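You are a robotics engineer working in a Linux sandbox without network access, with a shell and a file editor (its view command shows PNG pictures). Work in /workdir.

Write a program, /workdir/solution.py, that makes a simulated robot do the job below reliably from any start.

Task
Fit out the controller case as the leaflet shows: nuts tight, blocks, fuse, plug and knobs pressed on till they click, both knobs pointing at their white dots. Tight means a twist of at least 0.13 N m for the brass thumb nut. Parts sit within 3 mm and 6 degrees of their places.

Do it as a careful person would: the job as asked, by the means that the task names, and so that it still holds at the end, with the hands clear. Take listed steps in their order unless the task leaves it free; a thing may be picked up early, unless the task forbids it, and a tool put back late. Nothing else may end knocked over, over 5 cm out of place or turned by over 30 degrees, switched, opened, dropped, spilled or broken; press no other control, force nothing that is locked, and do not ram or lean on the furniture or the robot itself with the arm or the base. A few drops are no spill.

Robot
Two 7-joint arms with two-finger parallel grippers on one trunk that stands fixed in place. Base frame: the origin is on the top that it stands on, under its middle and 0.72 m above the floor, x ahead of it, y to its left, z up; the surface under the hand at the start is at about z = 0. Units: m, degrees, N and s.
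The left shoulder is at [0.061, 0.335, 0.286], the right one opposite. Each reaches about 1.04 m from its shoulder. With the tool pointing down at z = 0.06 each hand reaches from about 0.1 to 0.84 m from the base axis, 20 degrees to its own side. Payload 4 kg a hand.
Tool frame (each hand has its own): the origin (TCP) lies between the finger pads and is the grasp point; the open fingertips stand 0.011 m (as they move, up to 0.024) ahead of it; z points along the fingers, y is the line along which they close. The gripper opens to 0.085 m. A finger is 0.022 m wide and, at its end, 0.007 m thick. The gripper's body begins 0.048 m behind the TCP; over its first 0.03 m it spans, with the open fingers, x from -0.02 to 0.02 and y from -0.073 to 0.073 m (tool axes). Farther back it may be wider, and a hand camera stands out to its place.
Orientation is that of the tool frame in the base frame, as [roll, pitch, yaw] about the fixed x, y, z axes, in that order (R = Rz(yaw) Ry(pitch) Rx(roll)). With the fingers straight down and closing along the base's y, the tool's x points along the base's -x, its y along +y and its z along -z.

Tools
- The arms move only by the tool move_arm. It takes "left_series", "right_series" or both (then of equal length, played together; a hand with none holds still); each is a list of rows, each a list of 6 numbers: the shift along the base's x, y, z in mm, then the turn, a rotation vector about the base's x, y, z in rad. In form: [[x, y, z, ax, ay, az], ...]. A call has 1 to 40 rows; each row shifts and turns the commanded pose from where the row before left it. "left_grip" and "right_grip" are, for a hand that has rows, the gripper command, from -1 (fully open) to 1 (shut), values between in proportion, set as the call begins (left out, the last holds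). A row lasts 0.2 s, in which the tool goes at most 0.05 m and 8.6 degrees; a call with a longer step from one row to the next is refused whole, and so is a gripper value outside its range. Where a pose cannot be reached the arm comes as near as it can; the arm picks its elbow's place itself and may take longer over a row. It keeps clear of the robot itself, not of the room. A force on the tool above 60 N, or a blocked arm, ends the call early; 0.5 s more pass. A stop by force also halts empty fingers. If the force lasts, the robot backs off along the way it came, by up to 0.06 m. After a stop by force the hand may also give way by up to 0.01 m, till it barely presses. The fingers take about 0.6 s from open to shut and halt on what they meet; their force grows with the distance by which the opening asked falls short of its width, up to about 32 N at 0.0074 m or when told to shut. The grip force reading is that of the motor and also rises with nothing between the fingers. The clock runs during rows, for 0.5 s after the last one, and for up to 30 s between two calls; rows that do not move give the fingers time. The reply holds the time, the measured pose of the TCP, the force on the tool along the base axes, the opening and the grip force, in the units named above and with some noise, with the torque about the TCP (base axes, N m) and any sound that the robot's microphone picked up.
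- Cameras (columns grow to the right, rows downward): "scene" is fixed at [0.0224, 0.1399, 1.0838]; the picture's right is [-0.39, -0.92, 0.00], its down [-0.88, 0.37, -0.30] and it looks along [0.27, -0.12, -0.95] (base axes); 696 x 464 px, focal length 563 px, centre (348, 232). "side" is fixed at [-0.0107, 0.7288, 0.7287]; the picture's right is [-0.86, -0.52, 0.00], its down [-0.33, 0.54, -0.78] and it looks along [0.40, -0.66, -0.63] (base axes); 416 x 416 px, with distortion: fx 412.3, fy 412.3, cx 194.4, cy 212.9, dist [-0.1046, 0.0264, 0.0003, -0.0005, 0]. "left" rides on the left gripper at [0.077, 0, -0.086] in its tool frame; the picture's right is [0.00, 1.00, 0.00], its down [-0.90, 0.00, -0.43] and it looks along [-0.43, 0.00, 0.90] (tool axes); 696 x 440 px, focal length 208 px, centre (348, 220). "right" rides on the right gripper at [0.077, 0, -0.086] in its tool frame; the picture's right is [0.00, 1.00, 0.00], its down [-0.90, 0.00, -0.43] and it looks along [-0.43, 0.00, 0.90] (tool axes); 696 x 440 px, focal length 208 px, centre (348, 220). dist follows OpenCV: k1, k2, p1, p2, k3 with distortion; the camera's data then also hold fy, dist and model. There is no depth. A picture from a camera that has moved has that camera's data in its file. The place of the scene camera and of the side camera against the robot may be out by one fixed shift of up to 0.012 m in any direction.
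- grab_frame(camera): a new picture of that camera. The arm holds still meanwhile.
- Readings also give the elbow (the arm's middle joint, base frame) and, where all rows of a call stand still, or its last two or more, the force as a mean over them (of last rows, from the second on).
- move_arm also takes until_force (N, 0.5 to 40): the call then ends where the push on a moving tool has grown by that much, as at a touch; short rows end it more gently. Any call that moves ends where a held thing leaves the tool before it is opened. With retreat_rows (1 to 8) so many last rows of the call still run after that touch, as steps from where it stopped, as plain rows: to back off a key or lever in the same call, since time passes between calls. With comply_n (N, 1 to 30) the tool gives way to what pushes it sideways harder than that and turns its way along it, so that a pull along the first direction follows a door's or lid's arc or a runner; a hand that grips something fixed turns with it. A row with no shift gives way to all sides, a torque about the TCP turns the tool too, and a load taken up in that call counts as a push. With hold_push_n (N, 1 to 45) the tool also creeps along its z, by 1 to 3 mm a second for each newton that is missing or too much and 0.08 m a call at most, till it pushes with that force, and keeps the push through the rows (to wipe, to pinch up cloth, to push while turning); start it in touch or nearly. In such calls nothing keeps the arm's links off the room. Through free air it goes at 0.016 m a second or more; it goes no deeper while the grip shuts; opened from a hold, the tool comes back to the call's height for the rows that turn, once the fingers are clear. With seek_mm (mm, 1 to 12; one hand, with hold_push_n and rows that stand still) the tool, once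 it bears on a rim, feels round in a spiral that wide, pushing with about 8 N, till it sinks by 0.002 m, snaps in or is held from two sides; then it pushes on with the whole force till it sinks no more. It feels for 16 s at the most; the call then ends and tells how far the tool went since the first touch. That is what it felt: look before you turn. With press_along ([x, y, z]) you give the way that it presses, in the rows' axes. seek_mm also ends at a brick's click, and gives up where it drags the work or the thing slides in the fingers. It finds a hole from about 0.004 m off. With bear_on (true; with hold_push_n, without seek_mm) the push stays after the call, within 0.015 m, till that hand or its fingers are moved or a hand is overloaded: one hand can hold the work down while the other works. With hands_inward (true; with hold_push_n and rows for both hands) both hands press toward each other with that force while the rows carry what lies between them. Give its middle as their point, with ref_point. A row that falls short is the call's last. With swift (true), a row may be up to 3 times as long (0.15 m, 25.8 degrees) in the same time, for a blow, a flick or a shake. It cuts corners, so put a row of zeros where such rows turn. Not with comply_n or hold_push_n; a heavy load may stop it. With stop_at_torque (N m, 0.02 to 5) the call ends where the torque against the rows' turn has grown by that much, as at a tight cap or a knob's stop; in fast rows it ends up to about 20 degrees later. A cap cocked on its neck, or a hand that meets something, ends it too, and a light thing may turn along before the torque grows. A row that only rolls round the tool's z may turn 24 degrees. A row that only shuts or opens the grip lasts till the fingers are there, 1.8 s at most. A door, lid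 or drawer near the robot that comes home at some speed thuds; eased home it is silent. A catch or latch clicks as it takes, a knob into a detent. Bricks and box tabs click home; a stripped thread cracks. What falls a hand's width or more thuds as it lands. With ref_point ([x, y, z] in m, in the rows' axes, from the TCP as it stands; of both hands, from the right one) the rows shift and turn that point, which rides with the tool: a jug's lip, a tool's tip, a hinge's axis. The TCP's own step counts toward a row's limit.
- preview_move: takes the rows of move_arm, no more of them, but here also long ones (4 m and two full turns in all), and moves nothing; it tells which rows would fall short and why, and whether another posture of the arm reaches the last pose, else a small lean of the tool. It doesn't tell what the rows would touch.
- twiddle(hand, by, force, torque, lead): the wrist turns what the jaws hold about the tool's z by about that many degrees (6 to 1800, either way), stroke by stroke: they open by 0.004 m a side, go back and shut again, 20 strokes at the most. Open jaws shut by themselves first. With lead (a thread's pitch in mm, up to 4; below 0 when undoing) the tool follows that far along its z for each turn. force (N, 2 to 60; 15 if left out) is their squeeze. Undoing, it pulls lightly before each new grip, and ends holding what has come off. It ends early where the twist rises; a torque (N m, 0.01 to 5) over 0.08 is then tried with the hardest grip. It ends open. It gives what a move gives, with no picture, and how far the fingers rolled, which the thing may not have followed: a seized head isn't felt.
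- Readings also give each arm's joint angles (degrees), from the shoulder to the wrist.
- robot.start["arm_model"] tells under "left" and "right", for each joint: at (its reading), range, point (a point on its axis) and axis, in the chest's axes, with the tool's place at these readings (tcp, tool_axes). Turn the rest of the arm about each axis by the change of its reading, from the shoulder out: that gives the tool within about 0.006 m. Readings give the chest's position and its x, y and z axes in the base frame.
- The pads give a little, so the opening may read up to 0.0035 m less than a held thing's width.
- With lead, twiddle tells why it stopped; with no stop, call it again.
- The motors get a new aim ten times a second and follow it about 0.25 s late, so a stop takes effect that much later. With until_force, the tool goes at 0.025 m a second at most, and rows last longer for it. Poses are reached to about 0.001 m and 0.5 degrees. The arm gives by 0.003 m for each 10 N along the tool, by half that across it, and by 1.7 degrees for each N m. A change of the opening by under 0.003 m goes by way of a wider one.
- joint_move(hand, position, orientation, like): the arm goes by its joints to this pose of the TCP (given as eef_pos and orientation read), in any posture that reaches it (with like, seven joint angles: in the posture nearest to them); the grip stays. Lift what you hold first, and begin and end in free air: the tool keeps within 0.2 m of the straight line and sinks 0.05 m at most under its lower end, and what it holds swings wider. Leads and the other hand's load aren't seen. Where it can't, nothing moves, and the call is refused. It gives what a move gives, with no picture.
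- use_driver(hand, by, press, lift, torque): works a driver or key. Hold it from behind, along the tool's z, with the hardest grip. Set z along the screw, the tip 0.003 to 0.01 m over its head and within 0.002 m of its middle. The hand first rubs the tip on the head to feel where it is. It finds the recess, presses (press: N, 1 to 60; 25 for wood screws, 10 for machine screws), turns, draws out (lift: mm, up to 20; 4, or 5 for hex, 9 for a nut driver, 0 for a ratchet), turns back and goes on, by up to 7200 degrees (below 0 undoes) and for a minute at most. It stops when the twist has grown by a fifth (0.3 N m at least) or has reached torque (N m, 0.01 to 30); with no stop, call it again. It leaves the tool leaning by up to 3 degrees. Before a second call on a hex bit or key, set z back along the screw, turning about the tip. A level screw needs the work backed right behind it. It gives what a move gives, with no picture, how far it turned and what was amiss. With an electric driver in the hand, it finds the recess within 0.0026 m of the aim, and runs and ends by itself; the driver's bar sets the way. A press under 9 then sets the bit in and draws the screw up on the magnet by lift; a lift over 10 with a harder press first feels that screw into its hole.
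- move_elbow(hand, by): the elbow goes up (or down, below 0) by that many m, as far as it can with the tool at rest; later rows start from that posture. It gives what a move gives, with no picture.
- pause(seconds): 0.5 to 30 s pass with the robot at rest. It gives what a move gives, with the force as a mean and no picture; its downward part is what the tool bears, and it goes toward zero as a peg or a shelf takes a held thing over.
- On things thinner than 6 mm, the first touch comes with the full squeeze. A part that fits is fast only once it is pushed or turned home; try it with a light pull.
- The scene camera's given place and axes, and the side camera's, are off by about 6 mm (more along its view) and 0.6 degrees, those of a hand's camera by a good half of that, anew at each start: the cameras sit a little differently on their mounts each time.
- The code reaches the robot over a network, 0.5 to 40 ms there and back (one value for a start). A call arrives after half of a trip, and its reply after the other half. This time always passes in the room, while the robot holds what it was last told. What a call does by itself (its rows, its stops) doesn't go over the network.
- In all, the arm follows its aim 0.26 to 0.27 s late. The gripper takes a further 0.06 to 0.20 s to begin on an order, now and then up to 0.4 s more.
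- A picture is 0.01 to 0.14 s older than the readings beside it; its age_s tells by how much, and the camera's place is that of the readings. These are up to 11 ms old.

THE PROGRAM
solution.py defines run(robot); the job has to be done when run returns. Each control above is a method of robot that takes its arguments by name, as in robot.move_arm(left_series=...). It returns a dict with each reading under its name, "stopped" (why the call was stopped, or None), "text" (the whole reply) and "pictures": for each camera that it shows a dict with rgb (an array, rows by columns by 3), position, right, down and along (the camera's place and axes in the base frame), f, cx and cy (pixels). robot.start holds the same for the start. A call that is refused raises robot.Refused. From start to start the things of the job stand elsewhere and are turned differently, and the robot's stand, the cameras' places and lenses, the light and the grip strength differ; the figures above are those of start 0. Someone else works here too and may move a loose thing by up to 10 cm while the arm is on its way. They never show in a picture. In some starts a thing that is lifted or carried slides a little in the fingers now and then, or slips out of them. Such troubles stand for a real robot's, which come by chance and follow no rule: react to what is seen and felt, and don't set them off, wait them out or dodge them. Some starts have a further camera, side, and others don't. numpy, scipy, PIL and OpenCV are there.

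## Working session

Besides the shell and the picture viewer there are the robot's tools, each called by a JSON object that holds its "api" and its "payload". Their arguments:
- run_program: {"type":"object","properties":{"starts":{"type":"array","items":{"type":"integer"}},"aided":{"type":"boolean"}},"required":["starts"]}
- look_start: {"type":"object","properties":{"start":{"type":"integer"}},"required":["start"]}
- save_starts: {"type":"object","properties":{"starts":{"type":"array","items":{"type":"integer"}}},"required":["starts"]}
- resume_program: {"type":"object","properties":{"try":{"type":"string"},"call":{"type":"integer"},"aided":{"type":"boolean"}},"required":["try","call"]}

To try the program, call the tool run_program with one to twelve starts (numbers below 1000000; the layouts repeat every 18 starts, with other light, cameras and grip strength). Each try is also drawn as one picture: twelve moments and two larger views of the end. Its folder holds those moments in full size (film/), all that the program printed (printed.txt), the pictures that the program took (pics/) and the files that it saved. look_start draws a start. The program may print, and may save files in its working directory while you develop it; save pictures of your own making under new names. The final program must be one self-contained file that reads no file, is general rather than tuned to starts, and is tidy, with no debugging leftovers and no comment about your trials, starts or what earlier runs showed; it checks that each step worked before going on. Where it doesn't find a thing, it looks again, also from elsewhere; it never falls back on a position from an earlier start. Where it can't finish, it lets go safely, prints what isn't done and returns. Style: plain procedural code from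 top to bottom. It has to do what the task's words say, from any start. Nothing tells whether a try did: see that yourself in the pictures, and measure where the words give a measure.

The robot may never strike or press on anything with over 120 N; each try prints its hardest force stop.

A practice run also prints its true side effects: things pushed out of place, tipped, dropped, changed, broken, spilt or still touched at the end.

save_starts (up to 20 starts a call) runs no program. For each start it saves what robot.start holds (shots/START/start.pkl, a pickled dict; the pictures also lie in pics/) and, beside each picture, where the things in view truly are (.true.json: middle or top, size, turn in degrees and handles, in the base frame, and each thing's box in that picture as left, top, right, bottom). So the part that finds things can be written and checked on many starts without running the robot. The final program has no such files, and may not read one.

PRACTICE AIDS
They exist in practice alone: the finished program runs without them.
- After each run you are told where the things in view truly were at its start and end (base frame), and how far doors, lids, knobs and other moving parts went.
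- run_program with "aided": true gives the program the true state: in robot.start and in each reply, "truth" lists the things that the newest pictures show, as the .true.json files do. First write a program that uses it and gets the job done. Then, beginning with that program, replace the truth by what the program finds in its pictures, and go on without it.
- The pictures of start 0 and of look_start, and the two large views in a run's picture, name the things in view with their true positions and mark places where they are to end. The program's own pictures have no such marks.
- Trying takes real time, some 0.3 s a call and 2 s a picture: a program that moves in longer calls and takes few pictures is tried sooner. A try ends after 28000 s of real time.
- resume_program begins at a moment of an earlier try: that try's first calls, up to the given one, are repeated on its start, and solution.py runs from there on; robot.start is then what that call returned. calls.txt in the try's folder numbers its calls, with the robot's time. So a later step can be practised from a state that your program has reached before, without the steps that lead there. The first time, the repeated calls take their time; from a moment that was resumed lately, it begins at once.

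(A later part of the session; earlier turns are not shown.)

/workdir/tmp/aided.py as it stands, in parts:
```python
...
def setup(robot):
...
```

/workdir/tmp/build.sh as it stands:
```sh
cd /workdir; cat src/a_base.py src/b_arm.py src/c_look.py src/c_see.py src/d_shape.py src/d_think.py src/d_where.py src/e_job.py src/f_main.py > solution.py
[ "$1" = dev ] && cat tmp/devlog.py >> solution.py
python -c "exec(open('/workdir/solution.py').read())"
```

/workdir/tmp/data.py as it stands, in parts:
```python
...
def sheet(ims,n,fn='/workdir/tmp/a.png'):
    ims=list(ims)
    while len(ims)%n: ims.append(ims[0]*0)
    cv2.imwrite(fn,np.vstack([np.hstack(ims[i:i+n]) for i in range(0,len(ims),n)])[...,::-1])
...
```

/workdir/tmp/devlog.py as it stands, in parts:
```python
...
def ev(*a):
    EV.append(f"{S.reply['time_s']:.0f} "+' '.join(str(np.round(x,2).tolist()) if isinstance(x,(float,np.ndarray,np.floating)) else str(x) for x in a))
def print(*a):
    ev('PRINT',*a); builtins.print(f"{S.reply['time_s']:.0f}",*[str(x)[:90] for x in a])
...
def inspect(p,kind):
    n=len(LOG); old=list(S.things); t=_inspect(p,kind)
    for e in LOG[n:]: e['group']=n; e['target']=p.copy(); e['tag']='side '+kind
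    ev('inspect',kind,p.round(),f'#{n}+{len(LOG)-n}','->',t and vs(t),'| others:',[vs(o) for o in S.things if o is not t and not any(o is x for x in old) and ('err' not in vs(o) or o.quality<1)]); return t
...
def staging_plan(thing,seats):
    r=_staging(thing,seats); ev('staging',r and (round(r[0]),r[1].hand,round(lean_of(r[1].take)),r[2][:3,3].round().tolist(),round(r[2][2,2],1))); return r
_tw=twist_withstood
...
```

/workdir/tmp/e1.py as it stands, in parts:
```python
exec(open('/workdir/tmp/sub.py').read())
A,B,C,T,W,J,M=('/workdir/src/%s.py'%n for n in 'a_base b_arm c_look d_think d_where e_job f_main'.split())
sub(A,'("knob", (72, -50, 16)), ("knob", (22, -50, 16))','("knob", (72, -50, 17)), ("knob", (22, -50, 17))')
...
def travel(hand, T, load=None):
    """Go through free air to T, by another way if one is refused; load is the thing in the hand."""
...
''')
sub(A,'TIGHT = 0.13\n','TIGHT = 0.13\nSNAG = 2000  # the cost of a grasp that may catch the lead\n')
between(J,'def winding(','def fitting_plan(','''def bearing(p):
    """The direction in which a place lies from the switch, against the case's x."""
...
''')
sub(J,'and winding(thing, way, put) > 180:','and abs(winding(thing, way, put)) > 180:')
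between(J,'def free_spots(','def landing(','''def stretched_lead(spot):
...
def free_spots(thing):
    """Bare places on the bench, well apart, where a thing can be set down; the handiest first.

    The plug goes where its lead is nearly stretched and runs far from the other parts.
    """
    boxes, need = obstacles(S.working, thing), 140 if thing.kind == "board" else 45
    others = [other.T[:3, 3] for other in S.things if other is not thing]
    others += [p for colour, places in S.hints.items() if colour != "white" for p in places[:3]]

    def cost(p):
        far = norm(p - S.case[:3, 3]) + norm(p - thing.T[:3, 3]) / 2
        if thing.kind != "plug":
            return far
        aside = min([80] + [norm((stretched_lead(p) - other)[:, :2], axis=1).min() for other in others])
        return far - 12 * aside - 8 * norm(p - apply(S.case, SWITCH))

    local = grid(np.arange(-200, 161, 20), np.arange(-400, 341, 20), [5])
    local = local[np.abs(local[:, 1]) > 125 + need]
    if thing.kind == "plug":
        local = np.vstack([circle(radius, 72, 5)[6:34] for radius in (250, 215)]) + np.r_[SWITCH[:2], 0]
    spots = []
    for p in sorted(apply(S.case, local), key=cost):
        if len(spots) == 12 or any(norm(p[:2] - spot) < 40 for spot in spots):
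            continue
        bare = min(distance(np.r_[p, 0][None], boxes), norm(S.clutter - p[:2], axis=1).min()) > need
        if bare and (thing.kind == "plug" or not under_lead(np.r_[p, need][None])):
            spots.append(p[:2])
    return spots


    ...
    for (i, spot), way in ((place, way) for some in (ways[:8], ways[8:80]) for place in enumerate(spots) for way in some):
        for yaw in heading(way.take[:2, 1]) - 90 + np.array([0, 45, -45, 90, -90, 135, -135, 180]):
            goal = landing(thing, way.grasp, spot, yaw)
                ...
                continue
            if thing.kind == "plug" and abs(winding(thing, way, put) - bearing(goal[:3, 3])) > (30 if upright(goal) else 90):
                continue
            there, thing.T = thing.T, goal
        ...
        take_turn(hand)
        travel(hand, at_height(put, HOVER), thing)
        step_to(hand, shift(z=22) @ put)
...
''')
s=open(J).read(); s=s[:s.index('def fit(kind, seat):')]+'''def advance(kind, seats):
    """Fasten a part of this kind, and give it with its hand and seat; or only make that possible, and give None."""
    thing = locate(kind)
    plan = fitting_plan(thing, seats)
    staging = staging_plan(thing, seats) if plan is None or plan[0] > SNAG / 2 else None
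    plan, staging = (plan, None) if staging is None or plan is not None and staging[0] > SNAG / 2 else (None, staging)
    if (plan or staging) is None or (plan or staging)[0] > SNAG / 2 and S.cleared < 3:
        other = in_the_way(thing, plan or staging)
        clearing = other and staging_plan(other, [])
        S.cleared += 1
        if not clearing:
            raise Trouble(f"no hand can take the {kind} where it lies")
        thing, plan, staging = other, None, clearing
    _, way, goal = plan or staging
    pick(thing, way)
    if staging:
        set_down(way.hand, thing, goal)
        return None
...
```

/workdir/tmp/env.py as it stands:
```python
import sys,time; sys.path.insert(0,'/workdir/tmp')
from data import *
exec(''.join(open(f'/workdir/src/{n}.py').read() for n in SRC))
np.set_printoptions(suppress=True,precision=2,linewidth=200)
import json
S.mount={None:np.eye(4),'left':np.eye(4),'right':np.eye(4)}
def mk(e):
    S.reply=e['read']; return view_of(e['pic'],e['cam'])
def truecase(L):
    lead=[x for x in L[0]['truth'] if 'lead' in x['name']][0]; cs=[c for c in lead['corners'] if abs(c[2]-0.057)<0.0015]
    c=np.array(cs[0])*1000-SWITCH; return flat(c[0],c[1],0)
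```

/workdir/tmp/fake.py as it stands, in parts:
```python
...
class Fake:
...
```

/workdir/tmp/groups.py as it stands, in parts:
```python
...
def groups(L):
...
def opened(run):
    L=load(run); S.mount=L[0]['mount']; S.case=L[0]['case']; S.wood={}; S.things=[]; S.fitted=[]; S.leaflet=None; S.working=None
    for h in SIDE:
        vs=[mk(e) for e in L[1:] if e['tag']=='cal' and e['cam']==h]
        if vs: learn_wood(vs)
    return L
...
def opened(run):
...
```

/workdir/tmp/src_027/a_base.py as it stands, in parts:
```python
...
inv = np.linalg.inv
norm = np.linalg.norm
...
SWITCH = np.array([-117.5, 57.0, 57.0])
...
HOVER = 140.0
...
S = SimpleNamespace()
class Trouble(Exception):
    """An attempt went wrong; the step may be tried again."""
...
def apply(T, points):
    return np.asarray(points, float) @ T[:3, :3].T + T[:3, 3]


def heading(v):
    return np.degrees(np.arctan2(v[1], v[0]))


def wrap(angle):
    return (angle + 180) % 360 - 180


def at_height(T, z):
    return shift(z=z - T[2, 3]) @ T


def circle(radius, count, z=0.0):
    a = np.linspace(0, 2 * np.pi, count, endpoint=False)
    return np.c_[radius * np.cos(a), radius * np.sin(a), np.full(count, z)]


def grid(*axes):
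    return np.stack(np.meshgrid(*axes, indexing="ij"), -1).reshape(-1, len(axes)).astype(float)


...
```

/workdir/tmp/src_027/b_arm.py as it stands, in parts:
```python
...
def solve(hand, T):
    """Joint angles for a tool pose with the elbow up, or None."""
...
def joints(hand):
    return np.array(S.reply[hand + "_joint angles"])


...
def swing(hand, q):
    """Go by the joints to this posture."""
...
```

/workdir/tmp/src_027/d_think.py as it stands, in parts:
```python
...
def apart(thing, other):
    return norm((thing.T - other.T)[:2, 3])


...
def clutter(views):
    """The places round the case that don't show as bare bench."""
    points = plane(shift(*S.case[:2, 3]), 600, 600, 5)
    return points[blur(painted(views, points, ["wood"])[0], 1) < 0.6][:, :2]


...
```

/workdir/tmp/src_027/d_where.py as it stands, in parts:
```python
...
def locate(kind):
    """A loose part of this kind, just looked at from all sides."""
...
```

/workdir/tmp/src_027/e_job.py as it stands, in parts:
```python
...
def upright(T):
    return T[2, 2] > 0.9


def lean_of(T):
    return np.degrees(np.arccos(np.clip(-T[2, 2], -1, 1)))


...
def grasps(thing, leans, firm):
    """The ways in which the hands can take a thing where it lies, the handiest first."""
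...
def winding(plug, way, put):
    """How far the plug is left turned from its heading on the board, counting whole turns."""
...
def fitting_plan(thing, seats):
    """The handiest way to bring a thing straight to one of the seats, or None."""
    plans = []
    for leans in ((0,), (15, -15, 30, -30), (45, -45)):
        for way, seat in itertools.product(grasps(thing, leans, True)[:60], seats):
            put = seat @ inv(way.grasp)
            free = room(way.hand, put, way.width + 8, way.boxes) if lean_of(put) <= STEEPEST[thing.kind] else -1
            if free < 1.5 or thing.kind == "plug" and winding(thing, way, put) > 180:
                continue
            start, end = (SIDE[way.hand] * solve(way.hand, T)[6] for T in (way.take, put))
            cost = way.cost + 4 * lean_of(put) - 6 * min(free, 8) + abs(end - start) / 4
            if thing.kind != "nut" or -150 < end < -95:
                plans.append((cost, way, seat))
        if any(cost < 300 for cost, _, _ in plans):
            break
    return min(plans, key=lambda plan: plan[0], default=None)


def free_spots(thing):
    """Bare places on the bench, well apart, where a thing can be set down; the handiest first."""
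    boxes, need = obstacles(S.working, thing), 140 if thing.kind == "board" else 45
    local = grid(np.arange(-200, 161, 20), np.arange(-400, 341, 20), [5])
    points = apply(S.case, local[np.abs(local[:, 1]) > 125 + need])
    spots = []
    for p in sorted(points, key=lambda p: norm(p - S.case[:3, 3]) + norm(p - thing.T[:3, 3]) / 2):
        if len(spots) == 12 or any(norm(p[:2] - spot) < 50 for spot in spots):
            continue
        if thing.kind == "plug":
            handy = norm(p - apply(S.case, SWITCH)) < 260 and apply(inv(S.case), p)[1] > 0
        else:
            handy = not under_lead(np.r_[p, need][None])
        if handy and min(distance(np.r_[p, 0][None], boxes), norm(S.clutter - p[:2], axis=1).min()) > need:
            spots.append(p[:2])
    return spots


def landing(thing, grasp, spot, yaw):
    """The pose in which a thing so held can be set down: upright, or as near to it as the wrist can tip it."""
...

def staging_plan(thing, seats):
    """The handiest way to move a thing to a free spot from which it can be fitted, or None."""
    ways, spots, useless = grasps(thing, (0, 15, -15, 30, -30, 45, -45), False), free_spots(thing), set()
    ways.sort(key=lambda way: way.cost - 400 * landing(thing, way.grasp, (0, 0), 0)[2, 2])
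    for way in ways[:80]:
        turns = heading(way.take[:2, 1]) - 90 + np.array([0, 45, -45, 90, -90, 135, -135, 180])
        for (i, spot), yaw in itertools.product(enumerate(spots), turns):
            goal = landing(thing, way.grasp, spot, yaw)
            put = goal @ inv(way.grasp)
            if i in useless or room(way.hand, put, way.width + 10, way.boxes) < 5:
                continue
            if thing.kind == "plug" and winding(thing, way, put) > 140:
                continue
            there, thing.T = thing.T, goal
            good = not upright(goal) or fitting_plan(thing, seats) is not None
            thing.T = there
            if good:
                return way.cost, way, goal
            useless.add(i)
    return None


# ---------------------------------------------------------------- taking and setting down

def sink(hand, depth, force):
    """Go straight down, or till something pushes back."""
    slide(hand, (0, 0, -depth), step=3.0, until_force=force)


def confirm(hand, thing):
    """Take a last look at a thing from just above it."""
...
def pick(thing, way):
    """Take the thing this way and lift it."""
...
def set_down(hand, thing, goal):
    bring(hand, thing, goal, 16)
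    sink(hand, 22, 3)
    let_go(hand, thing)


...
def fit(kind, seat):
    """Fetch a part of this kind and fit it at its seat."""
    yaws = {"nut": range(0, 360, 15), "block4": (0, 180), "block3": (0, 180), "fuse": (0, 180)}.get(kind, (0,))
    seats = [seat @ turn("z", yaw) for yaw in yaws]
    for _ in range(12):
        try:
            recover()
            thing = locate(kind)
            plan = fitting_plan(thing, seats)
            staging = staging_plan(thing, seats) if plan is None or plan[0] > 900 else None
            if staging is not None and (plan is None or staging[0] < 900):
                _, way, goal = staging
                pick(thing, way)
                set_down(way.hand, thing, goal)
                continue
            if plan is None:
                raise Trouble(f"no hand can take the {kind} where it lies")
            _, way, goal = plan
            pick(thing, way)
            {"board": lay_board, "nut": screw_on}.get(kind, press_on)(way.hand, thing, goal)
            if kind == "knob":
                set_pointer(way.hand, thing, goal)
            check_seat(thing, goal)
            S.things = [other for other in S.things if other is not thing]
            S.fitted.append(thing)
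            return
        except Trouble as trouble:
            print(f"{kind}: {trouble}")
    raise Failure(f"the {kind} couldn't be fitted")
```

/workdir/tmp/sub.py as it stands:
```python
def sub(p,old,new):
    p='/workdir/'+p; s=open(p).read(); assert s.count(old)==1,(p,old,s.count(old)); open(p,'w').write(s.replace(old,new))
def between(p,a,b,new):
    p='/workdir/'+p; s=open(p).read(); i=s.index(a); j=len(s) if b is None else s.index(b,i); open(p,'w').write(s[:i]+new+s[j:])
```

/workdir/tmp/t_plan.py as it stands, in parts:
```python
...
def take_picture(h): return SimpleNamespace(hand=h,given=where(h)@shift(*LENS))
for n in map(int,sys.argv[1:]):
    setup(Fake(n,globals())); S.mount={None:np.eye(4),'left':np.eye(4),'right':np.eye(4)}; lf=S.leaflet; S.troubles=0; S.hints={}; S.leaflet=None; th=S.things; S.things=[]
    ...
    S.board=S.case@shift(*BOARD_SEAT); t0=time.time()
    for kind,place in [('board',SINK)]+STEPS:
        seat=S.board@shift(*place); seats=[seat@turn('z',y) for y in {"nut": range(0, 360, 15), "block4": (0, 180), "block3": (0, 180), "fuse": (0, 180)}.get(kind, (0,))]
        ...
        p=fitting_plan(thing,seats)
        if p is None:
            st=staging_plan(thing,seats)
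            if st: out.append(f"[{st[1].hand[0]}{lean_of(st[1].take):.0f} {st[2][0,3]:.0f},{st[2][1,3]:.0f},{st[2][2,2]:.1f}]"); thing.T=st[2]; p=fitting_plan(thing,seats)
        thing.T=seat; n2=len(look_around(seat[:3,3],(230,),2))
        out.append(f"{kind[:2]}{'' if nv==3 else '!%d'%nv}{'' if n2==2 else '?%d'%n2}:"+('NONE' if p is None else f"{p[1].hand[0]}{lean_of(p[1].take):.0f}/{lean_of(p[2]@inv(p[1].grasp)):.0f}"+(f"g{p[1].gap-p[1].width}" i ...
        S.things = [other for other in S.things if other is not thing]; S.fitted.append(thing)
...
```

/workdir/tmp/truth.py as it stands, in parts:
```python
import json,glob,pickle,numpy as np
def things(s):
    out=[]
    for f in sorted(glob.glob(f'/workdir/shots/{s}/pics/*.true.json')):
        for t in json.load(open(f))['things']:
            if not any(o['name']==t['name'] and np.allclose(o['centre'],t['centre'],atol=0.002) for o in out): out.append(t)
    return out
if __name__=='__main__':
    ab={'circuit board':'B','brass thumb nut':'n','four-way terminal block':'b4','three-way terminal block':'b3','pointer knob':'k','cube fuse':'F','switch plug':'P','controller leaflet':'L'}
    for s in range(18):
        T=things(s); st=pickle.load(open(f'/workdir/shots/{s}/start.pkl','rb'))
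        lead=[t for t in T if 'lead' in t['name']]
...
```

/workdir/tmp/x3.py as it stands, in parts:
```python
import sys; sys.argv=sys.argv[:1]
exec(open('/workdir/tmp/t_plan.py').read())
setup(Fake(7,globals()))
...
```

```bash
cd /workdir; export OMP_NUM_THREADS=1 OPENBLAS_NUM_THREADS=1; sed -i "s#'/workdir/src/%s.py'#'src/%s.py'#" tmp/e1.py; python tmp/e1.py && cat > tmp/e2.py <<'E'
exec(open('/workdir/tmp/sub.py').read())
A,J='src/a_base.py','src/e_job.py'
sub(A,'SNAG = 2000  # the cost of a grasp that may catch the lead\n','SNAG = 10000  # the cost of a grasp that may catch the lead\nNO_PLAN = (np.inf, None, None)\n')
sub(J,'''    """The handiest way to bring a thing straight to one of the seats, or None."""''','''    """Cost, way and seat for bringing a thing straight to one of the seats."""''')
sub(J,'key=lambda plan: plan[0], default=None)','key=lambda plan: plan[0], default=NO_PLAN)')
between(J,'def staging_plan(','        for yaw in heading(way.take','''def staging_plan(thing, seats):
    """Cost, way and goal for moving a thing to a free spot, from which it can be brought to one of the seats if any."""
    ways, useless = grasps(thing, (0, 15, -15, 30, -30, 45, -45), False), set()
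    for way in ways:
        way.cost += 400 * (1 - landing(thing, way.grasp, (0, 0), 0)[2, 2])
    pairs = itertools.product(sorted(ways, key=lambda way: way.cost)[:80], enumerate(free_spots(thing)))
    for way, (i, spot) in sorted(pairs, key=lambda pair: pair[0].cost + 25 * pair[1][0]):
''')
sub(J,'fitting_plan(thing, seats) is not None','fitting_plan(thing, seats) is not NO_PLAN')
between(J,'''            useless.add(i)''','# ---------------------------------------------------------------- taking','''            useless.add(i)
    return NO_PLAN


def neighbour(thing):
    """The loose part next to a thing, just looked at, or None."""
    near = [other for other in S.things if other is not thing and apart(other, thing) < 70]
    other = min(near, key=lambda other: apart(other, thing), default=None)
    return other and inspect(other.T[:3, 3], other.kind)


''')
sub(J,'travel(hand, at_height(put, HOVER), thing)','travel(hand, at_height(put, HOVER))')
between(J,'def advance(','''        set_down(way.hand, thing, goal)
        return None''','''def advance(kind, seats):
    """Fasten a part of this kind, and give it with its hand and seat; or only move it, or what hinders it."""
    thing = locate(kind)
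    (cost, way, goal), direct = fitting_plan(thing, seats), True
    if cost > SNAG / 2:
        staging = staging_plan(thing, seats)
        if staging[0] < cost - SNAG / 2:
            (cost, way, goal), direct = staging, False
    if way is None or cost > SNAG / 2 and S.cleared < 3:
        S.cleared += 1
        thing = locate("plug") if way else neighbour(thing)
        (_, way, goal), direct = staging_plan(thing, []) if thing else NO_PLAN, False
    if way is None:
        raise Trouble(f"no hand can take the {kind} where it lies")
    pick(thing, way)
    if not direct:
''')
D='tmp/devlog.py'
sub(D,"ev('staging',r and (","ev('staging',thing.kind,r[1] and (")
sub(D,"round(r[2][2,2],1))); return r","round(float(r[2][2,2]),1),round(heading(r[2][:2,1])-90))); return r\n_fp=fitting_plan\ndef fitting_plan(thing,seats):\n    r=_fp(thing,seats)\n    if sys._getframe(1).f_code.co_name=='advance' and r[0]>1000: ev('plan',r[0])\n    return r\n_swing=swing\ndef swing(h,q):\n    r=_swing(h,q)\n    if not r: ev('REFUSED',joints(h).round(),q.round())\n    return r")
T='tmp/t_plan.py'
sub(T,"if p is None:\n","if p[1] is None:\n"); sub(T,"if st: ","if st[1]: "); sub(T,"'NONE' if p is None","'NONE' if p[1] is None")
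sub(T,"    for kind,place in","    pl=[t for t in S.things if t.kind=='plug'][0]; cl=S.clutter; S.clutter=np.vstack([cl]+[t.T[:2,3] for t in S.things]); st=staging_plan(pl,[]); S.clutter=cl; out.append('PARK '+(f\"{st[1].hand[0]}{lean_of(st[1].take):.0f} b{bearing(st[2][:3,3]):.0f} r{norm(st[2][:3,3]-apply(S.case,SWITCH)):.0f} aside{min(norm((stretched_lead(st[2][:3,3])-t.T[:3,3])[:,:2],axis=1).min() for t in S.things if t is not pl):.0f} {st[2][2,2]:.0f} |\" if st[1] else 'NONE'))\n    for kind,place in")
E
python tmp/e2.py && sh tmp/build.sh && (timeout 550 python tmp/t_plan.py 0 1 2 3 4 5 6 7 8 > tmp/p1.txt 2>&1 & timeout 550 python tmp/t_plan.py 9 10 11 12 13 14 15 16 17 > tmp/p2.txt 2>&1; wait); cat tmp/p1.txt tmp/p2.txt | sed -E 's/ [a-z]{2}:[rl](0\/0|15\/15)(g[0-9]+)?//g; s/\[6, 6\] \[11111\]//' | cut -c1-260
```

```text
0  PARK r0 b50 r255 aside35 1 | [r30 334,191,1.0] 13
1 [6] [11111] PARK r0 b150 r255 aside84 1 | [r45 865,-562,1.0] fu:r30/30 9
2  PARK r0 b110 r255 aside67 1 | 11
3  PARK r0 b90 r255 aside50 1 | fu:r30/30 12
4  PARK r0 b45 r255 aside55 1 | [r15 314,191,1.0] bl:l30/30 [r0 494,193,1.0] 16
5  PARK r0 b70 r255 aside35 1 | [r15 314,191,1.0] 15
6  PARK r15 b75 r255 aside21 1 | pl:l30/30g12 11
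7  PARK r0 b40 r255 aside44 0 | [r15 374,191,1.0] bl:r30/30g12 [l45 494,193,1.0] 21
8 [6, 6] [11011] PARK NONE fu:r30/30 pl:NONE 17
9 [4, 6] [11111] PARK r15 b60 r255 aside44 1 | [r45 314,-469,1.0] [r15 494,-107,1.0] 15
10  PARK r0 b35 r255 aside22 1 | [r45 244,191,1.0] pl:r30/30g12 14
11 [6, 6] [11011] PARK r15 b35 r220 aside58 1 | [r45 394,211,1.0] 17
12  PARK r15 b50 r220 aside53 1 | [r15 469,229,1.0] 12
13  PARK r0 b90 r255 aside41 1 | 12
14  PARK r0 b100 r220 aside67 1 | [r15 354,191,1.0] [r15 354,191,1.0] bl:r30/30 fu:l30/30 [r0 494,193,1.0] 19
15  PARK r0 b70 r255 aside10 1 | [r15 384,-59,1.0] 15
16  PARK r0 b60 r255 aside45 1 | [r15 314,191,1.0] 15
17  PARK r0 b75 r255 aside55 1 | [r0 444,-57,1.0] 15
```

```bash
cd /workdir; export OMP_NUM_THREADS=1 OPENBLAS_NUM_THREADS=1; cat > tmp/k10.py <<'E'
exec(open('/workdir/tmp/groups.py').read())
ims=[]
for run in ['027_start%d'%s for s in(0,1,10)]:
    L=opened(run); cal=[e for e in L[1:] if e['tag']=='cal'][::3]; vs=[mk(e) for e in cal+[e for e in L[1:20] if e['tag']=='survey']]
    c=apply(inv(S.case),np.c_[clutter(vs),np.zeros(len(clutter(vs)))]); im=np.full((360,360,3),255,np.uint8); q=((c[:,:2]*(1,-1)+600)*.3).astype(int).clip(0,358)
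    for d in((0,0),(1,0),(0,1),(1,1)): im[q[:,1]+d[0],q[:,0]+d[1]]=0
    cv2.circle(im,tuple(((SWITCH[:2]*(1,-1)+600)*.3).astype(int).tolist()),75,(255,0,0)); ims.append(im)
sheet(ims,3)
E
python tmp/k10.py; cat > tmp/k11.py <<'E'
s=open('/workdir/tmp/t_plan.py').read(); exec(s[:s.index('for n in map')])
setup(Fake(8,globals())); S.troubles=0; S.hints={}; S.clutter=grid(np.arange(-100,0,20),np.arange(-900,900,20))
pl=[t for t in S.things if t.kind=='plug'][0]; S.things=[pl]; print(pl.T.round(2),bearing(pl.T[:3,3]),wrap(heading(pl.T[:2,1])-90))
ws=grasps(pl,(0,15,-15,30,-30,45,-45),False); print(len(ws),[(w.hand[0],round(lean_of(w.take)),round(solve(w.hand,w.take)[6]),round(w.cost)) for w in ws[:10]]); print([p.round() for p in free_spots(pl)])
st=staging_plan(pl,[]); print(st[0],st[2])
E
python tmp/k11.py
```

```text
[[  0.26   0.93  -0.25  16.  ]
 [ -0.67   0.36   0.65 111.  ]
 [  0.69   0.     0.72  12.  ]
 [  0.     0.     0.     1.  ]] 165.04643524681052 -69.0
67 [('r', 0, 15, 9), ('r', 15, 10, 71), ('r', 0, 16, 89), ('r', 0, 15, 90), ('r', 15, 10, 101), ('r', 15, 10, 131), ('r', 15, 10, 151), ('r', 15, 10, 151), ('r', 0, 30, 156), ('r', 15, 10, 161)]
[array([394., 193.]), array([369., 229.]), array([338., 260.]), array([302., 285.]), array([263., 303.]), array([220., 314.]), array([177., 318.]), array([353., 191.]), array([300., 244.]), array([ 39., 233.]), array([233., 276.]), array([140., 280.])]
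inf None
```

View /workdir/tmp/a.png

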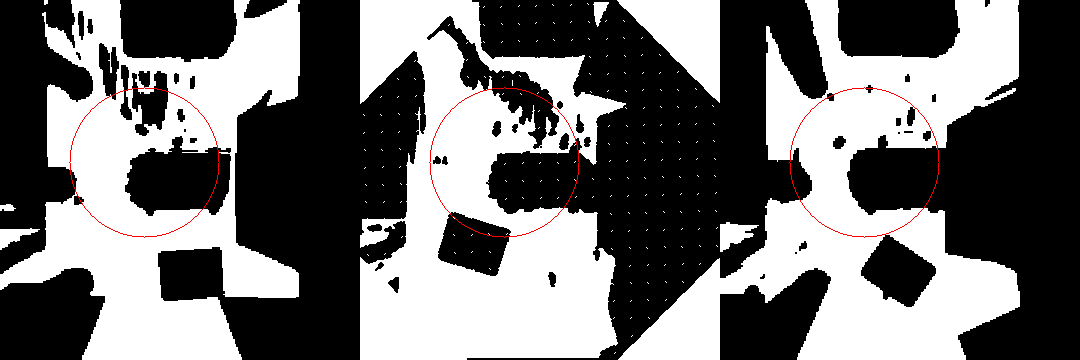

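```bash
cd /workdir; export OMP_NUM_THREADS=1 OPENBLAS_NUM_THREADS=1; cat > tmp/e3.py <<'E'
exec(open('/workdir/tmp/sub.py').read())
J='src/e_job.py'
sub('src/d_think.py','[0], 1) < 0.6][:, :2]','[0], 1) < 0.45][:, :2]')
sub(J,'''    others += [p for colour, places in S.hints.items() if colour != "white" for p in places[:3]]
''','''    others += [p for colour, places in S.hints.items() if colour != "white" for p in places[:3]]
    taken = np.vstack([S.clutter] + [p[:2] for p in others + S.hints.get("white", [])[:2]])
''')
sub(J,'norm(S.clutter - p[:2], axis=1).min()) > need','norm(taken - p[:2], axis=1).min()) > need')
sub(J,'''            if thing.kind == "plug" and abs(winding(thing, way, put) - bearing(goal[:3, 3])) > (30 if upright(goal) else 90):
''','''            slack = (30 if upright(goal) else 90) + 30 * S.troubles
            if thing.kind == "plug" and abs(winding(thing, way, put) - bearing(goal[:3, 3])) > slack:
''')
sub(J,'and abs(winding(thing, way, put)) > 180:','and abs(winding(thing, way, put)) > 150 + 50 * S.troubles:')
sub(J,'''thing = locate("plug") if way else neighbour(thing)
        (_, way, goal), direct = staging_plan(thing, []) if thing else NO_PLAN, False''','''thing = locate("plug") if way else neighbour(thing) or thing
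        (_, way, goal), direct = staging_plan(thing, []), False''')
E
python tmp/e3.py; sh tmp/build.sh dev
```

```text
(no output)
```

{"api": "run_program", "payload": {"starts": [0,1,7,8,10,13,14,15], "aided": true}}

```text
start 0: the program ran to its end; ended at 1636 s after 938 calls; force stops 0; side effects: none; picture: runs/029_start0/film.png
truly, at the start (base frame, m): circuit board middle [0.431, -0.301, 0.018], turned -85.0 degrees; brass thumb nut middle [0.282, 0.323, 0.008], turned -88.0 degrees; brass thumb nut middle [0.379, 0.336, 0.008], turned 110.0 degrees; brass thumb nut middle [0.326, 0.183, 0.008], turned 108.0 degrees; four-way terminal block middle [0.216, 0.226, 0.011], turned -41.0 degrees; three-way terminal block middle [0.381, 0.137, 0.011], turned -152.0 degrees; four-way terminal block middle [0.265, 0.173, 0.011], turned -29.0 degrees; pointer knob middle [0.431, 0.143, 0.01], turned -65.0 degrees; pointer knob middle [0.433, 0.318, 0.01], turned -153.0 degrees; cube fuse middle [0.064, -0.058, 0.011], turned 6.0 degrees; switch plug middle [0.393, 0.213, 0.009], turned 40.0 degrees; folded orange t-shirt middle [0.399, 0.548, 0.029], turned -89.0 degrees; folded orange t-shirt middle [0.406, 0.551, 0.009], turned -91.0 degrees; orange switch lead middle [0.335, 0.132, 0.03]; controller leaflet middle [0.679, 0.01, 0.133], turned -90.0 degrees
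truly, at the end (base frame, m): circuit board middle [0.405, 0.01, 0.049], turned -90.0 degrees; brass thumb nut middle [0.365, -0.035, 0.041], turned -140.0 degrees; brass thumb nut middle [0.365, 0.01, 0.041], turned 127.0 degrees; brass thumb nut middle [0.365, 0.055, 0.041], turned 76.0 degrees; four-way terminal block middle [0.324, 0.062, 0.044], turned -90.0 degrees; three-way terminal block middle [0.324, 0.01, 0.044], turned -90.0 degrees; four-way terminal block middle [0.325, -0.042, 0.044], turned -90.0 degrees; pointer knob middle [0.478, -0.04, 0.051], turned -88.0 degrees; pointer knob middle [0.428, -0.04, 0.051], turned -91.0 degrees; cube fuse middle [0.478, 0.01, 0.045], turned 90.0 degrees; switch plug middle [0.471, 0.058, 0.043], turned -91.0 degrees; folded orange t-shirt middle [0.399, 0.548, 0.029], turned -89.0 degrees; folded orange t-shirt middle [0.406, 0.551, 0.009], turned -91.0 degrees
truly, parts that move: second ball valve lever turns from 90 (shut) to 0 (open) degrees: -0 at the start, -0 to -0 on the way, -0 at the end
1145 plug: the plug has shifted in the fingers
1341 plug: the plug didn't click home
1630 The case is fitted out.
wall 2217 MB 338

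start 1: the program ran to its end; ended at 692 s after 499 calls; force stops 1, the hardest at 60 N; side effects: none; picture: runs/029_start1/film.png
truly, at the start (base frame, m): circuit board middle [0.689, -0.728, 0.018], turned -62.0 degrees; brass thumb nut middle [0.518, -0.362, 0.008], turned 97.0 degrees; brass thumb nut middle [0.565, -0.203, 0.008], turned 137.0 degrees; brass thumb nut middle [0.576, -0.134, 0.008], turned -148.0 degrees; four-way terminal block middle [0.477, -0.402, 0.011], turned -63.0 degrees; three-way terminal block middle [0.464, -0.313, 0.011], turned -94.0 degrees; four-way terminal block middle [0.658, -0.276, 0.011], turned -60.0 degrees; pointer knob middle [0.711, -0.222, 0.01], turned -172.0 degrees; pointer knob middle [0.58, -0.06, 0.01], turned -47.0 degrees; cube fuse middle [0.941, -0.615, 0.011], turned -125.0 degrees; switch plug middle [0.663, -0.211, 0.009], turned -17.0 degrees; folded orange t-shirt middle [0.319, -0.038, 0.029], turned -44.0 degrees; folded orange t-shirt middle [0.321, -0.031, 0.009], turned -46.0 degrees; orange switch lead middle [0.607, -0.344, 0.045]
truly, at the end (base frame, m): circuit board middle [0.703, -0.413, 0.049], turned -45.0 degrees; brass thumb nut middle [0.518, -0.362, 0.008], turned 97.0 degrees; brass thumb nut middle [0.565, -0.203, 0.008], turned 137.0 degrees; brass thumb nut middle [0.675, -0.442, 0.045], turned -152.0 degrees; four-way terminal block middle [0.477, -0.402, 0.011], turned -63.0 degrees; three-way terminal block middle [0.464, -0.313, 0.011], turned -94.0 degrees; four-way terminal block middle [0.658, -0.276, 0.011], turned -60.0 degrees; pointer knob middle [0.711, -0.222, 0.01], turned -172.0 degrees; pointer knob middle [0.58, -0.06, 0.01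], turned -47.0 degrees; cube fuse middle [0.941, -0.615, 0.011], turned -125.0 degrees; switch plug middle [0.663, -0.211, 0.009], turned -17.0 degrees; orange switch lead middle [0.607, -0.344, 0.045]; folded orange t-shirt middle [0.319, -0.038, 0.029], turned -44.0 degrees; folded orange t-shirt middle [0.321, -0.031, 0.009], turned -46.0 degrees
truly, parts that move: second ball valve lever turns from 90 (shut) to 0 (open) degrees: -0 at the start, -0 to -0 on the way, -0 at the end
150 nut: the nut slipped out of the fingers
195 nut: the nut slipped out of the fingers
226 nut: the nut doesn't come free
253 nut: the nut doesn't come free
277 nut: the nut doesn't come free
303 nut: the nut doesn't come free
327 nut: the nut doesn't come free
355 nut: the nut doesn't come free
378 nut: the nut doesn't come free
406 nut: the nut doesn't come free
432 nut: the nut doesn't come free
466 nut: the nut doesn't come free
502 nut: the nut doesn't come free
529 nut: the nut doesn't come free
558 nut: the nut doesn't come free
583 nut: the nut doesn't come free
611 nut: the nut doesn't come free
636 nut: the nut doesn't come free
664 nut: the nut doesn't come free
688 nut: the nut doesn't come free
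688 Stopped because the nut couldn't be fitted. Not fitted: nut, nut, nut, block4, block3, blo
wall 744 MB 317

start 7: the program ran to its end; ended at 2114 s after 1279 calls; force stops 0; side effects: none; picture: runs/029_start7/film.png
truly, at the start (base frame, m): circuit board middle [0.226, -0.376, 0.018], turned -11.0 degrees; brass thumb nut middle [0.311, 0.347, 0.008], turned -123.0 degrees; brass thumb nut middle [0.35, 0.303, 0.008], turned 74.0 degrees; brass thumb nut middle [0.344, 0.189, 0.008], turned -148.0 degrees; four-way terminal block middle [0.249, 0.152, 0.011], turned 8.0 degrees; three-way terminal block middle [0.268, 0.232, 0.011], turned -46.0 degrees; four-way terminal block middle [0.429, 0.138, 0.011], turned 139.0 degrees; pointer knob middle [0.547, 0.226, 0.01], turned 26.0 degrees; pointer knob middle [0.608, 0.247, 0.01], turned -159.0 degrees; cube fuse middle [0.44, -0.251, 0.011], turned 132.0 degrees; switch plug middle [0.456, 0.183, 0.007], turned 9.0 degrees; orange switch lead middle [0.354, 0.149, 0.042]; controller leaflet middle [0.677, -0.008, 0.133], turned -88.0 degrees; folded orange t-shirt middle [0.399, 0.548, 0.029], turned -89.0 degrees; folded orange t-shirt middle [0.406, 0.551, 0.009], turned -91.0 degrees
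truly, at the end (base frame, m): circuit board middle [0.405, 0.01, 0.049], turned -90.0 degrees; brass thumb nut middle [0.365, 0.055, 0.041], turned -152.0 degrees; brass thumb nut middle [0.365, 0.01, 0.041], turned -121.0 degrees; brass thumb nut middle [0.365, -0.035, 0.041], turned -177.0 degrees; four-way terminal block middle [0.324, 0.062, 0.044], turned -90.0 degrees; three-way terminal block middle [0.324, 0.01, 0.044], turned -90.0 degrees; four-way terminal block middle [0.324, -0.042, 0.044], turned 90.0 degrees; pointer knob middle [0.477, -0.04, 0.051], turned -90.0 degrees; pointer knob middle [0.427, -0.04, 0.051], turned -90.0 degrees; cube fuse middle [0.477, 0.01, 0.045], turned 90.0 degrees; switch plug middle [0.181, 0.278, 0.011], turned 97.0 degrees; folded orange t-shirt middle [0.399, 0.548, 0.029], turned -89.0 degrees; folded orange t-shirt middle [0.406, 0.551, 0.009], turned -91.0 degrees
truly, parts that move: second ball valve lever turns from 90 (shut) to 0 (open) degrees: -0 at the start, -0 to -0 on the way, -0 at the end
999 block4: the block4 isn't where it was
1298 plug: the fingers didn't close on the plug alone
1325 plug: the fingers didn't close on the plug alone
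1354 plug: the fingers didn't close on the plug alone
1382 plug: the fingers didn't close on the plug alone
1410 plug: the fingers didn't close on the plug alone
1440 plug: the fingers didn't close on the plug alone
1467 plug: the fingers didn't close on the plug alone
1502 plug: the fingers didn't close on the plug alone
1538 plug: the fingers didn't close on the plug alone
1571 plug: the fingers didn't close on the plug alone
1598 plug: the fingers didn't close on the plug alone
1688 plug: the right arm was stopped: stopped (right hand): the arm was blocked; the commanded 
1737 plug: the plug has shifted in the fingers
1787 plug: the plug slipped out of the fingers
2066 plug: the fingers didn't close on the plug alone
2108 Stopped because the plug couldn't be fitted. Not fitted: plug.
wall 2794 MB 350

start 8: the program ran to its end; ended at 1197 s after 729 calls; force stops 0; side effects: none; picture: runs/029_start8/film.png
truly, at the start (base frame, m): circuit board middle [0.29, -0.234, 0.018], turned -141.0 degrees; brass thumb nut middle [0.076, 0.187, 0.008], turned 179.0 degrees; brass thumb nut middle [0.388, 0.254, 0.008], turned -34.0 degrees; brass thumb nut middle [0.422, 0.184, 0.008], turned 94.0 degrees; four-way terminal block middle [0.079, 0.105, 0.011], turned 135.0 degrees; three-way terminal block middle [0.343, 0.211, 0.011], turned -105.0 degrees; four-way terminal block middle [0.297, 0.219, 0.011], turned -174.0 degrees; pointer knob middle [0.356, 0.144, 0.01], turned 175.0 degrees; pointer knob middle [0.452, 0.308, 0.01], turned -159.0 degrees; cube fuse middle [0.149, -0.403, 0.011], turned 177.0 degrees; switch plug middle [0.016, 0.111, 0.012], turned -159.0 degrees; controller leaflet middle [0.575, -0.006, 0.133], turned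 -92.0 degrees; folded orange t-shirt middle [0.299, 0.548, 0.029], turned -89.0 degrees; folded orange t-shirt middle [0.306, 0.551, 0.009], turned -91.0 degrees; orange switch lead middle [0.12, 0.122, 0.043]
truly, at the end (base frame, m): circuit board middle [0.305, 0.01, 0.049], turned -90.0 degrees; brass thumb nut middle [0.265, 0.055, 0.041], turned 89.0 degrees; brass thumb nut middle [0.265, -0.035, 0.041], turned -119.0 degrees; brass thumb nut middle [0.265, 0.01, 0.041], turned 38.0 degrees; four-way terminal block middle [0.224, 0.062, 0.044], turned 91.0 degrees; three-way terminal block middle [0.224, 0.01, 0.044], turned -90.0 degrees; four-way terminal block middle [0.225, -0.042, 0.044], turned 90.0 degrees; pointer knob middle [0.378, -0.04, 0.051], turned -89.0 degrees; pointer knob middle [0.328, -0.04, 0.051], turned -91.0 degrees; cube fuse middle [0.377, 0.01, 0.045], turned -90.0 degrees; switch plug middle [0.371, 0.058, 0.042], turned -91.0 degrees; folded orange t-shirt middle [0.299, 0.548, 0.029], turned -89.0 degrees; folded orange t-shirt middle [0.306, 0.551, 0.009], turned -91.0 degrees
392 nut: the nut slipped out of the fingers
1193 The case is fitted out.
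wall 1552 MB 340

start 10: the program ran to its end; ended at 759 s after 434 calls; force stops 0; side effects: none; picture: runs/029_start10/film.png
truly, at the start (base frame, m): circuit board middle [0.337, -0.292, 0.018], turned 55.0 degrees; brass thumb nut middle [0.118, 0.279, 0.008], turned 115.0 degrees; brass thumb nut middle [0.338, 0.197, 0.008], turned 112.0 degrees; brass thumb nut middle [0.243, 0.308, 0.008], turned -161.0 degrees; four-way terminal block middle [0.146, 0.131, 0.011], turned -135.0 degrees; three-way terminal block middle [0.287, 0.137, 0.011], turned -81.0 degrees; four-way terminal block middle [0.376, 0.21, 0.011], turned -96.0 degrees; pointer knob middle [0.452, 0.271, 0.01], turned -121.0 degrees; pointer knob middle [0.366, 0.329, 0.01], turned 42.0 degrees; cube fuse middle [0.028, -0.203, 0.011], turned -138.0 degrees; switch plug middle [0.43, 0.152, 0.009], turned -115.0 degrees; controller leaflet middle [0.592, -0.025, 0.133], turned -92.0 degrees; orange switch lead middle [0.304, 0.137, 0.034]; folded orange t-shirt middle [0.349, 0.548, 0.029], turned -89.0 degrees
truly, at the end (base frame, m): circuit board middle [0.355, 0.01, 0.049], turned -90.0 degrees; brass thumb nut middle [0.046, 0.342, 0.008], turned 109.0 degrees; brass thumb nut middle [0.315, -0.035, 0.041], turned 178.0 degrees; brass thumb nut middle [0.315, 0.01, 0.041], turned 145.0 degrees; four-way terminal block middle [0.146, 0.131, 0.011], turned -135.0 degrees; three-way terminal block middle [0.287, 0.137, 0.011], turned -81.0 degrees; four-way terminal block middle [0.376, 0.21, 0.011], turned -96.0 degrees; pointer knob middle [0.452, 0.271, 0.01], turned -121.0 degrees; pointer knob middle [0.366, 0.329, 0.01], turned 42.0 degrees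; cube fuse middle [0.028, -0.203, 0.011], turned -138.0 degrees; switch plug middle [0.43, 0.152, 0.009], turned -115.0 degrees; folded orange t-shirt middle [0.349, 0.548, 0.029], turned -89.0 degrees; folded orange t-shirt middle [0.356, 0.551, 0.009], turned -91.0 degrees
178 nut: the fingers didn't close on the nut alone
751 Stopped because no nut is to be seen. Not fitted: nut, block4, block3, block4, fuse, knob,
wall 878 MB 341

start 13: the program ran to its end; ended at 534 s after 297 calls; force stops 0; side effects: none; picture: runs/029_start13/film.png
truly, at the start (base frame, m): circuit board middle [0.383, -0.286, 0.018], turned 16.0 degrees; brass thumb nut middle [0.221, 0.25, 0.008], turned 106.0 degrees; brass thumb nut middle [0.318, 0.194, 0.008], turned 116.0 degrees; brass thumb nut middle [0.49, 0.277, 0.008], turned -81.0 degrees; four-way terminal block middle [0.339, 0.13, 0.011], turned 103.0 degrees; three-way terminal block middle [0.228, 0.211, 0.011], turned -17.0 degrees; four-way terminal block middle [0.43, 0.257, 0.011], turned -59.0 degrees; pointer knob middle [0.502, 0.235, 0.01], turned -112.0 degrees; pointer knob middle [0.388, 0.222, 0.01], turned 160.0 degrees; cube fuse middle [0.075, -0.192, 0.011], turned 23.0 degrees; switch plug middle [0.495, 0.178, 0.009], turned -172.0 degrees; controller leaflet middle [0.679, 0.01, 0.133], turned -90.0 degrees; folded orange t-shirt middle [0.398, 0.548, 0.029], turned -89.0 degrees; orange switch lead middle [0.381, 0.136, 0.044]; folded orange t-shirt middle [0.405, 0.551, 0.009], turned -91.0 degrees
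truly, at the end (base frame, m): circuit board middle [0.405, 0.01, 0.049], turned -90.0 degrees; brass thumb nut middle [0.251, 0.34, 0.009], turned 158.0 degrees; brass thumb nut middle [0.365, -0.035, 0.041], turned 68.0 degrees; brass thumb nut middle [0.365, 0.01, 0.041], turned -104.0 degrees; four-way terminal block middle [0.339, 0.13, 0.011], turned 103.0 degrees; three-way terminal block middle [0.228, 0.211, 0.011], turned -17.0 degrees; four-way terminal block middle [0.43, 0.257, 0.011], turned -59.0 degrees; pointer knob middle [0.502, 0.235, 0.01], turned -112.0 degrees; pointer knob middle [0.388, 0.222, 0.01], turned 160.0 degrees; cube fuse middle [0.075, -0.192, 0.011], turned 23.0 degrees; switch plug middle [0.495, 0.178, 0.009], turned -172.0 degrees; orange switch lead middle [0.381, 0.136, 0.044]; folded orange t-shirt middle [0.398, 0.548, 0.029], turned -89.0 degrees; folded orange t-shirt middle [0.405, 0.551, 0.009], turned -91.0 degrees; controller leaflet middle [0.679, 0.01, 0.133], turned -90.0 degrees
511 nut: the nut isn't where it was
st=cost,
          ~~~~~~~^^^^^^^^^^
  File "solution.py", line 1152, in gripped
    square = Rotation.align_vectors([[0, np.sign(axis[1]), 0]], [axis])[0]
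             ~~~~~~~~~~~~~~~~~~~~~~^^^^^^^^^^^^^^^^^^^^^^^^^^^^^^^^^^^^
  File "scipy/spatial/transform/_rotation.pyx", line 3560, in scipy.spatial.transform._rotation.Rotation.align_vectors
ValueError: Cannot align zero length primary vectors

wall 646 MB 350

start 14: the program ran to its end; ended at 1372 s after 868 calls; force stops 0; side effects: none; picture: runs/029_start14/film.png
truly, at the start (base frame, m): circuit board middle [0.353, -0.23, 0.018], turned 99.0 degrees; brass thumb nut middle [0.19, 0.324, 0.008], turned -27.0 degrees; brass thumb nut middle [0.294, 0.346, 0.008], turned 168.0 degrees; brass thumb nut middle [0.396, 0.307, 0.008], turned 15.0 degrees; four-way terminal block middle [0.132, 0.219, 0.011], turned 30.0 degrees; three-way terminal block middle [0.323, 0.238, 0.011], turned -154.0 degrees; four-way terminal block middle [0.501, 0.179, 0.011], turned -149.0 degrees; pointer knob middle [0.406, 0.207, 0.01], turned -9.0 degrees; pointer knob middle [0.372, 0.265, 0.01], turned -140.0 degrees; cube fuse middle [0.141, -0.269, 0.011], turned -103.0 degrees; switch plug middle [0.454, 0.137, 0.009], turned -97.0 degrees; orange switch lead middle [0.334, 0.128, 0.03]; folded orange t-shirt middle [0.398, 0.548, 0.029], turned -89.0 degrees; folded orange t-shirt middle [0.405, 0.551, 0.009], turned -91.0 degrees; controller leaflet middle [0.66, 0.059, 0.133], turned -88.0 degrees
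truly, at the end (base frame, m): circuit board middle [0.405, 0.011, 0.049], turned -90.0 degrees; brass thumb nut middle [0.365, -0.035, 0.041], turned 4.0 degrees; brass thumb nut middle [0.365, 0.055, 0.041], turned 133.0 degrees; brass thumb nut middle [0.365, 0.01, 0.041], turned 33.0 degrees; four-way terminal block middle [0.324, 0.063, 0.044], turned -90.0 degrees; three-way terminal block middle [0.324, 0.011, 0.044], turned -90.0 degrees; four-way terminal block middle [0.325, -0.041, 0.044], turned -90.0 degrees; pointer knob middle [0.478, -0.039, 0.051], turned -90.0 degrees; pointer knob middle [0.428, -0.039, 0.051], turned -90.0 degrees; cube fuse middle [0.478, 0.011, 0.044], turned -90.0 degrees; switch plug middle [0.471, 0.059, 0.042], turned -89.0 degrees; folded orange t-shirt middle [0.398, 0.548, 0.029], turned -89.0 degrees; folded orange t-shirt middle [0.405, 0.551, 0.009], turned -91.0 degrees
truly, parts that move: second ball valve lever turns from 90 (shut) to 0 (open) degrees: -0 at the start, -0 to -0 on the way, -0 at the end
1177 fuse: the fuse slipped out of the fingers
1367 The case is fitted out.
wall 1838 MB 340

start 15: the program ran to its end; ended at 925 s after 605 calls; force stops 0; side effects: none; picture: runs/029_start15/film.png
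truly, at the start (base frame, m): circuit board middle [0.108, -0.574, 0.018], turned 167.0 degrees; brass thumb nut middle [0.147, -0.05, 0.008], turned 66.0 degrees; brass thumb nut middle [0.366, 0.024, 0.008], turned 104.0 degrees; brass thumb nut middle [0.392, -0.02, 0.008], turned 65.0 degrees; four-way terminal block middle [0.218, -0.033, 0.011], turned -1.0 degrees; three-way terminal block middle [0.312, -0.023, 0.011], turned -89.0 degrees; four-way terminal block middle [0.237, -0.126, 0.011], turned -173.0 degrees; pointer knob middle [0.371, -0.11, 0.01], turned -177.0 degrees; pointer knob middle [0.465, 0.088, 0.01], turned -60.0 degrees; cube fuse middle [0.335, -0.548, 0.011], turned 42.0 degrees; switch plug middle [0.443, -0.063, 0.009], turned -18.0 degrees; orange switch lead middle [0.324, -0.123, 0.038]; controller leaflet middle [0.619, -0.231, 0.133], turned -91.0 degrees
truly, at the end (base frame, m): circuit board middle [0.355, -0.24, 0.049], turned -90.0 degrees; brass thumb nut middle [0.147, -0.05, 0.008], turned 66.0 degrees; brass thumb nut middle [0.366, 0.024, 0.008], turned 104.0 degrees; brass thumb nut middle [0.401, -0.021, 0.008], turned -162.0 degrees; four-way terminal block middle [0.218, -0.033, 0.011], turned -1.0 degrees; three-way terminal block middle [0.312, -0.023, 0.011], turned -89.0 degrees; four-way terminal block middle [0.237, -0.126, 0.011], turned -173.0 degrees; pointer knob middle [0.371, -0.11, 0.01], turned -177.0 degrees; pointer knob middle [0.465, 0.088, 0.01], turned -60.0 degrees; cube fuse middle [0.335, -0.548, 0.011], turned 42.0 degrees; switch plug middle [0.443, -0.063, 0.009], turned -18.0 degrees; folded orange t-shirt middle [0.349, 0.298, 0.029], turned -89.0 degrees; folded orange t-shirt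 middle [0.356, 0.301, 0.009], turned -91.0 degrees
truly, parts that move: second ball valve lever turns from 90 (shut) to 0 (open) degrees: -0 at the start, -0 to -0 on the way, -0 at the end; ball valve lever turns from 90 (shut) to 0 (open) degrees: -0 at the start, -0 to -0 on the way, -0 at the end
190 nut: the nut has shifted in the fingers
233 nut: the nut has shifted in the fingers
277 nut: the nut has shifted in the fingers
319 nut: the nut has shifted in the fingers
360 nut: the nut has shifted in the fingers
407 nut: the nut has shifted in the fingers
454 nut: the nut has shifted in the fingers
495 nut: the nut has shifted in the fingers
529 nut: the nut isn't where it was
562 nut: the nut has shifted in the fingers
596 nut: the nut isn't where it was
620 nut: the nut isn't where it was
653 nut: the nut has shifted in the fingers
695 nut: the nut has shifted in the fingers
740 nut: the nut has shifted in the fingers
781 nut: the nut has shifted in the fingers
817 nut: the nut isn't where it was
853 nut: the nut has shifted in the fingers
891 nut: the nut isn't where it was
917 nut: the nut isn't where it was
917 Stopped because the nut couldn't be fitted. Not fitted: nut, nut, nut, block4, block3, blo
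wall 1119 MB 344
```

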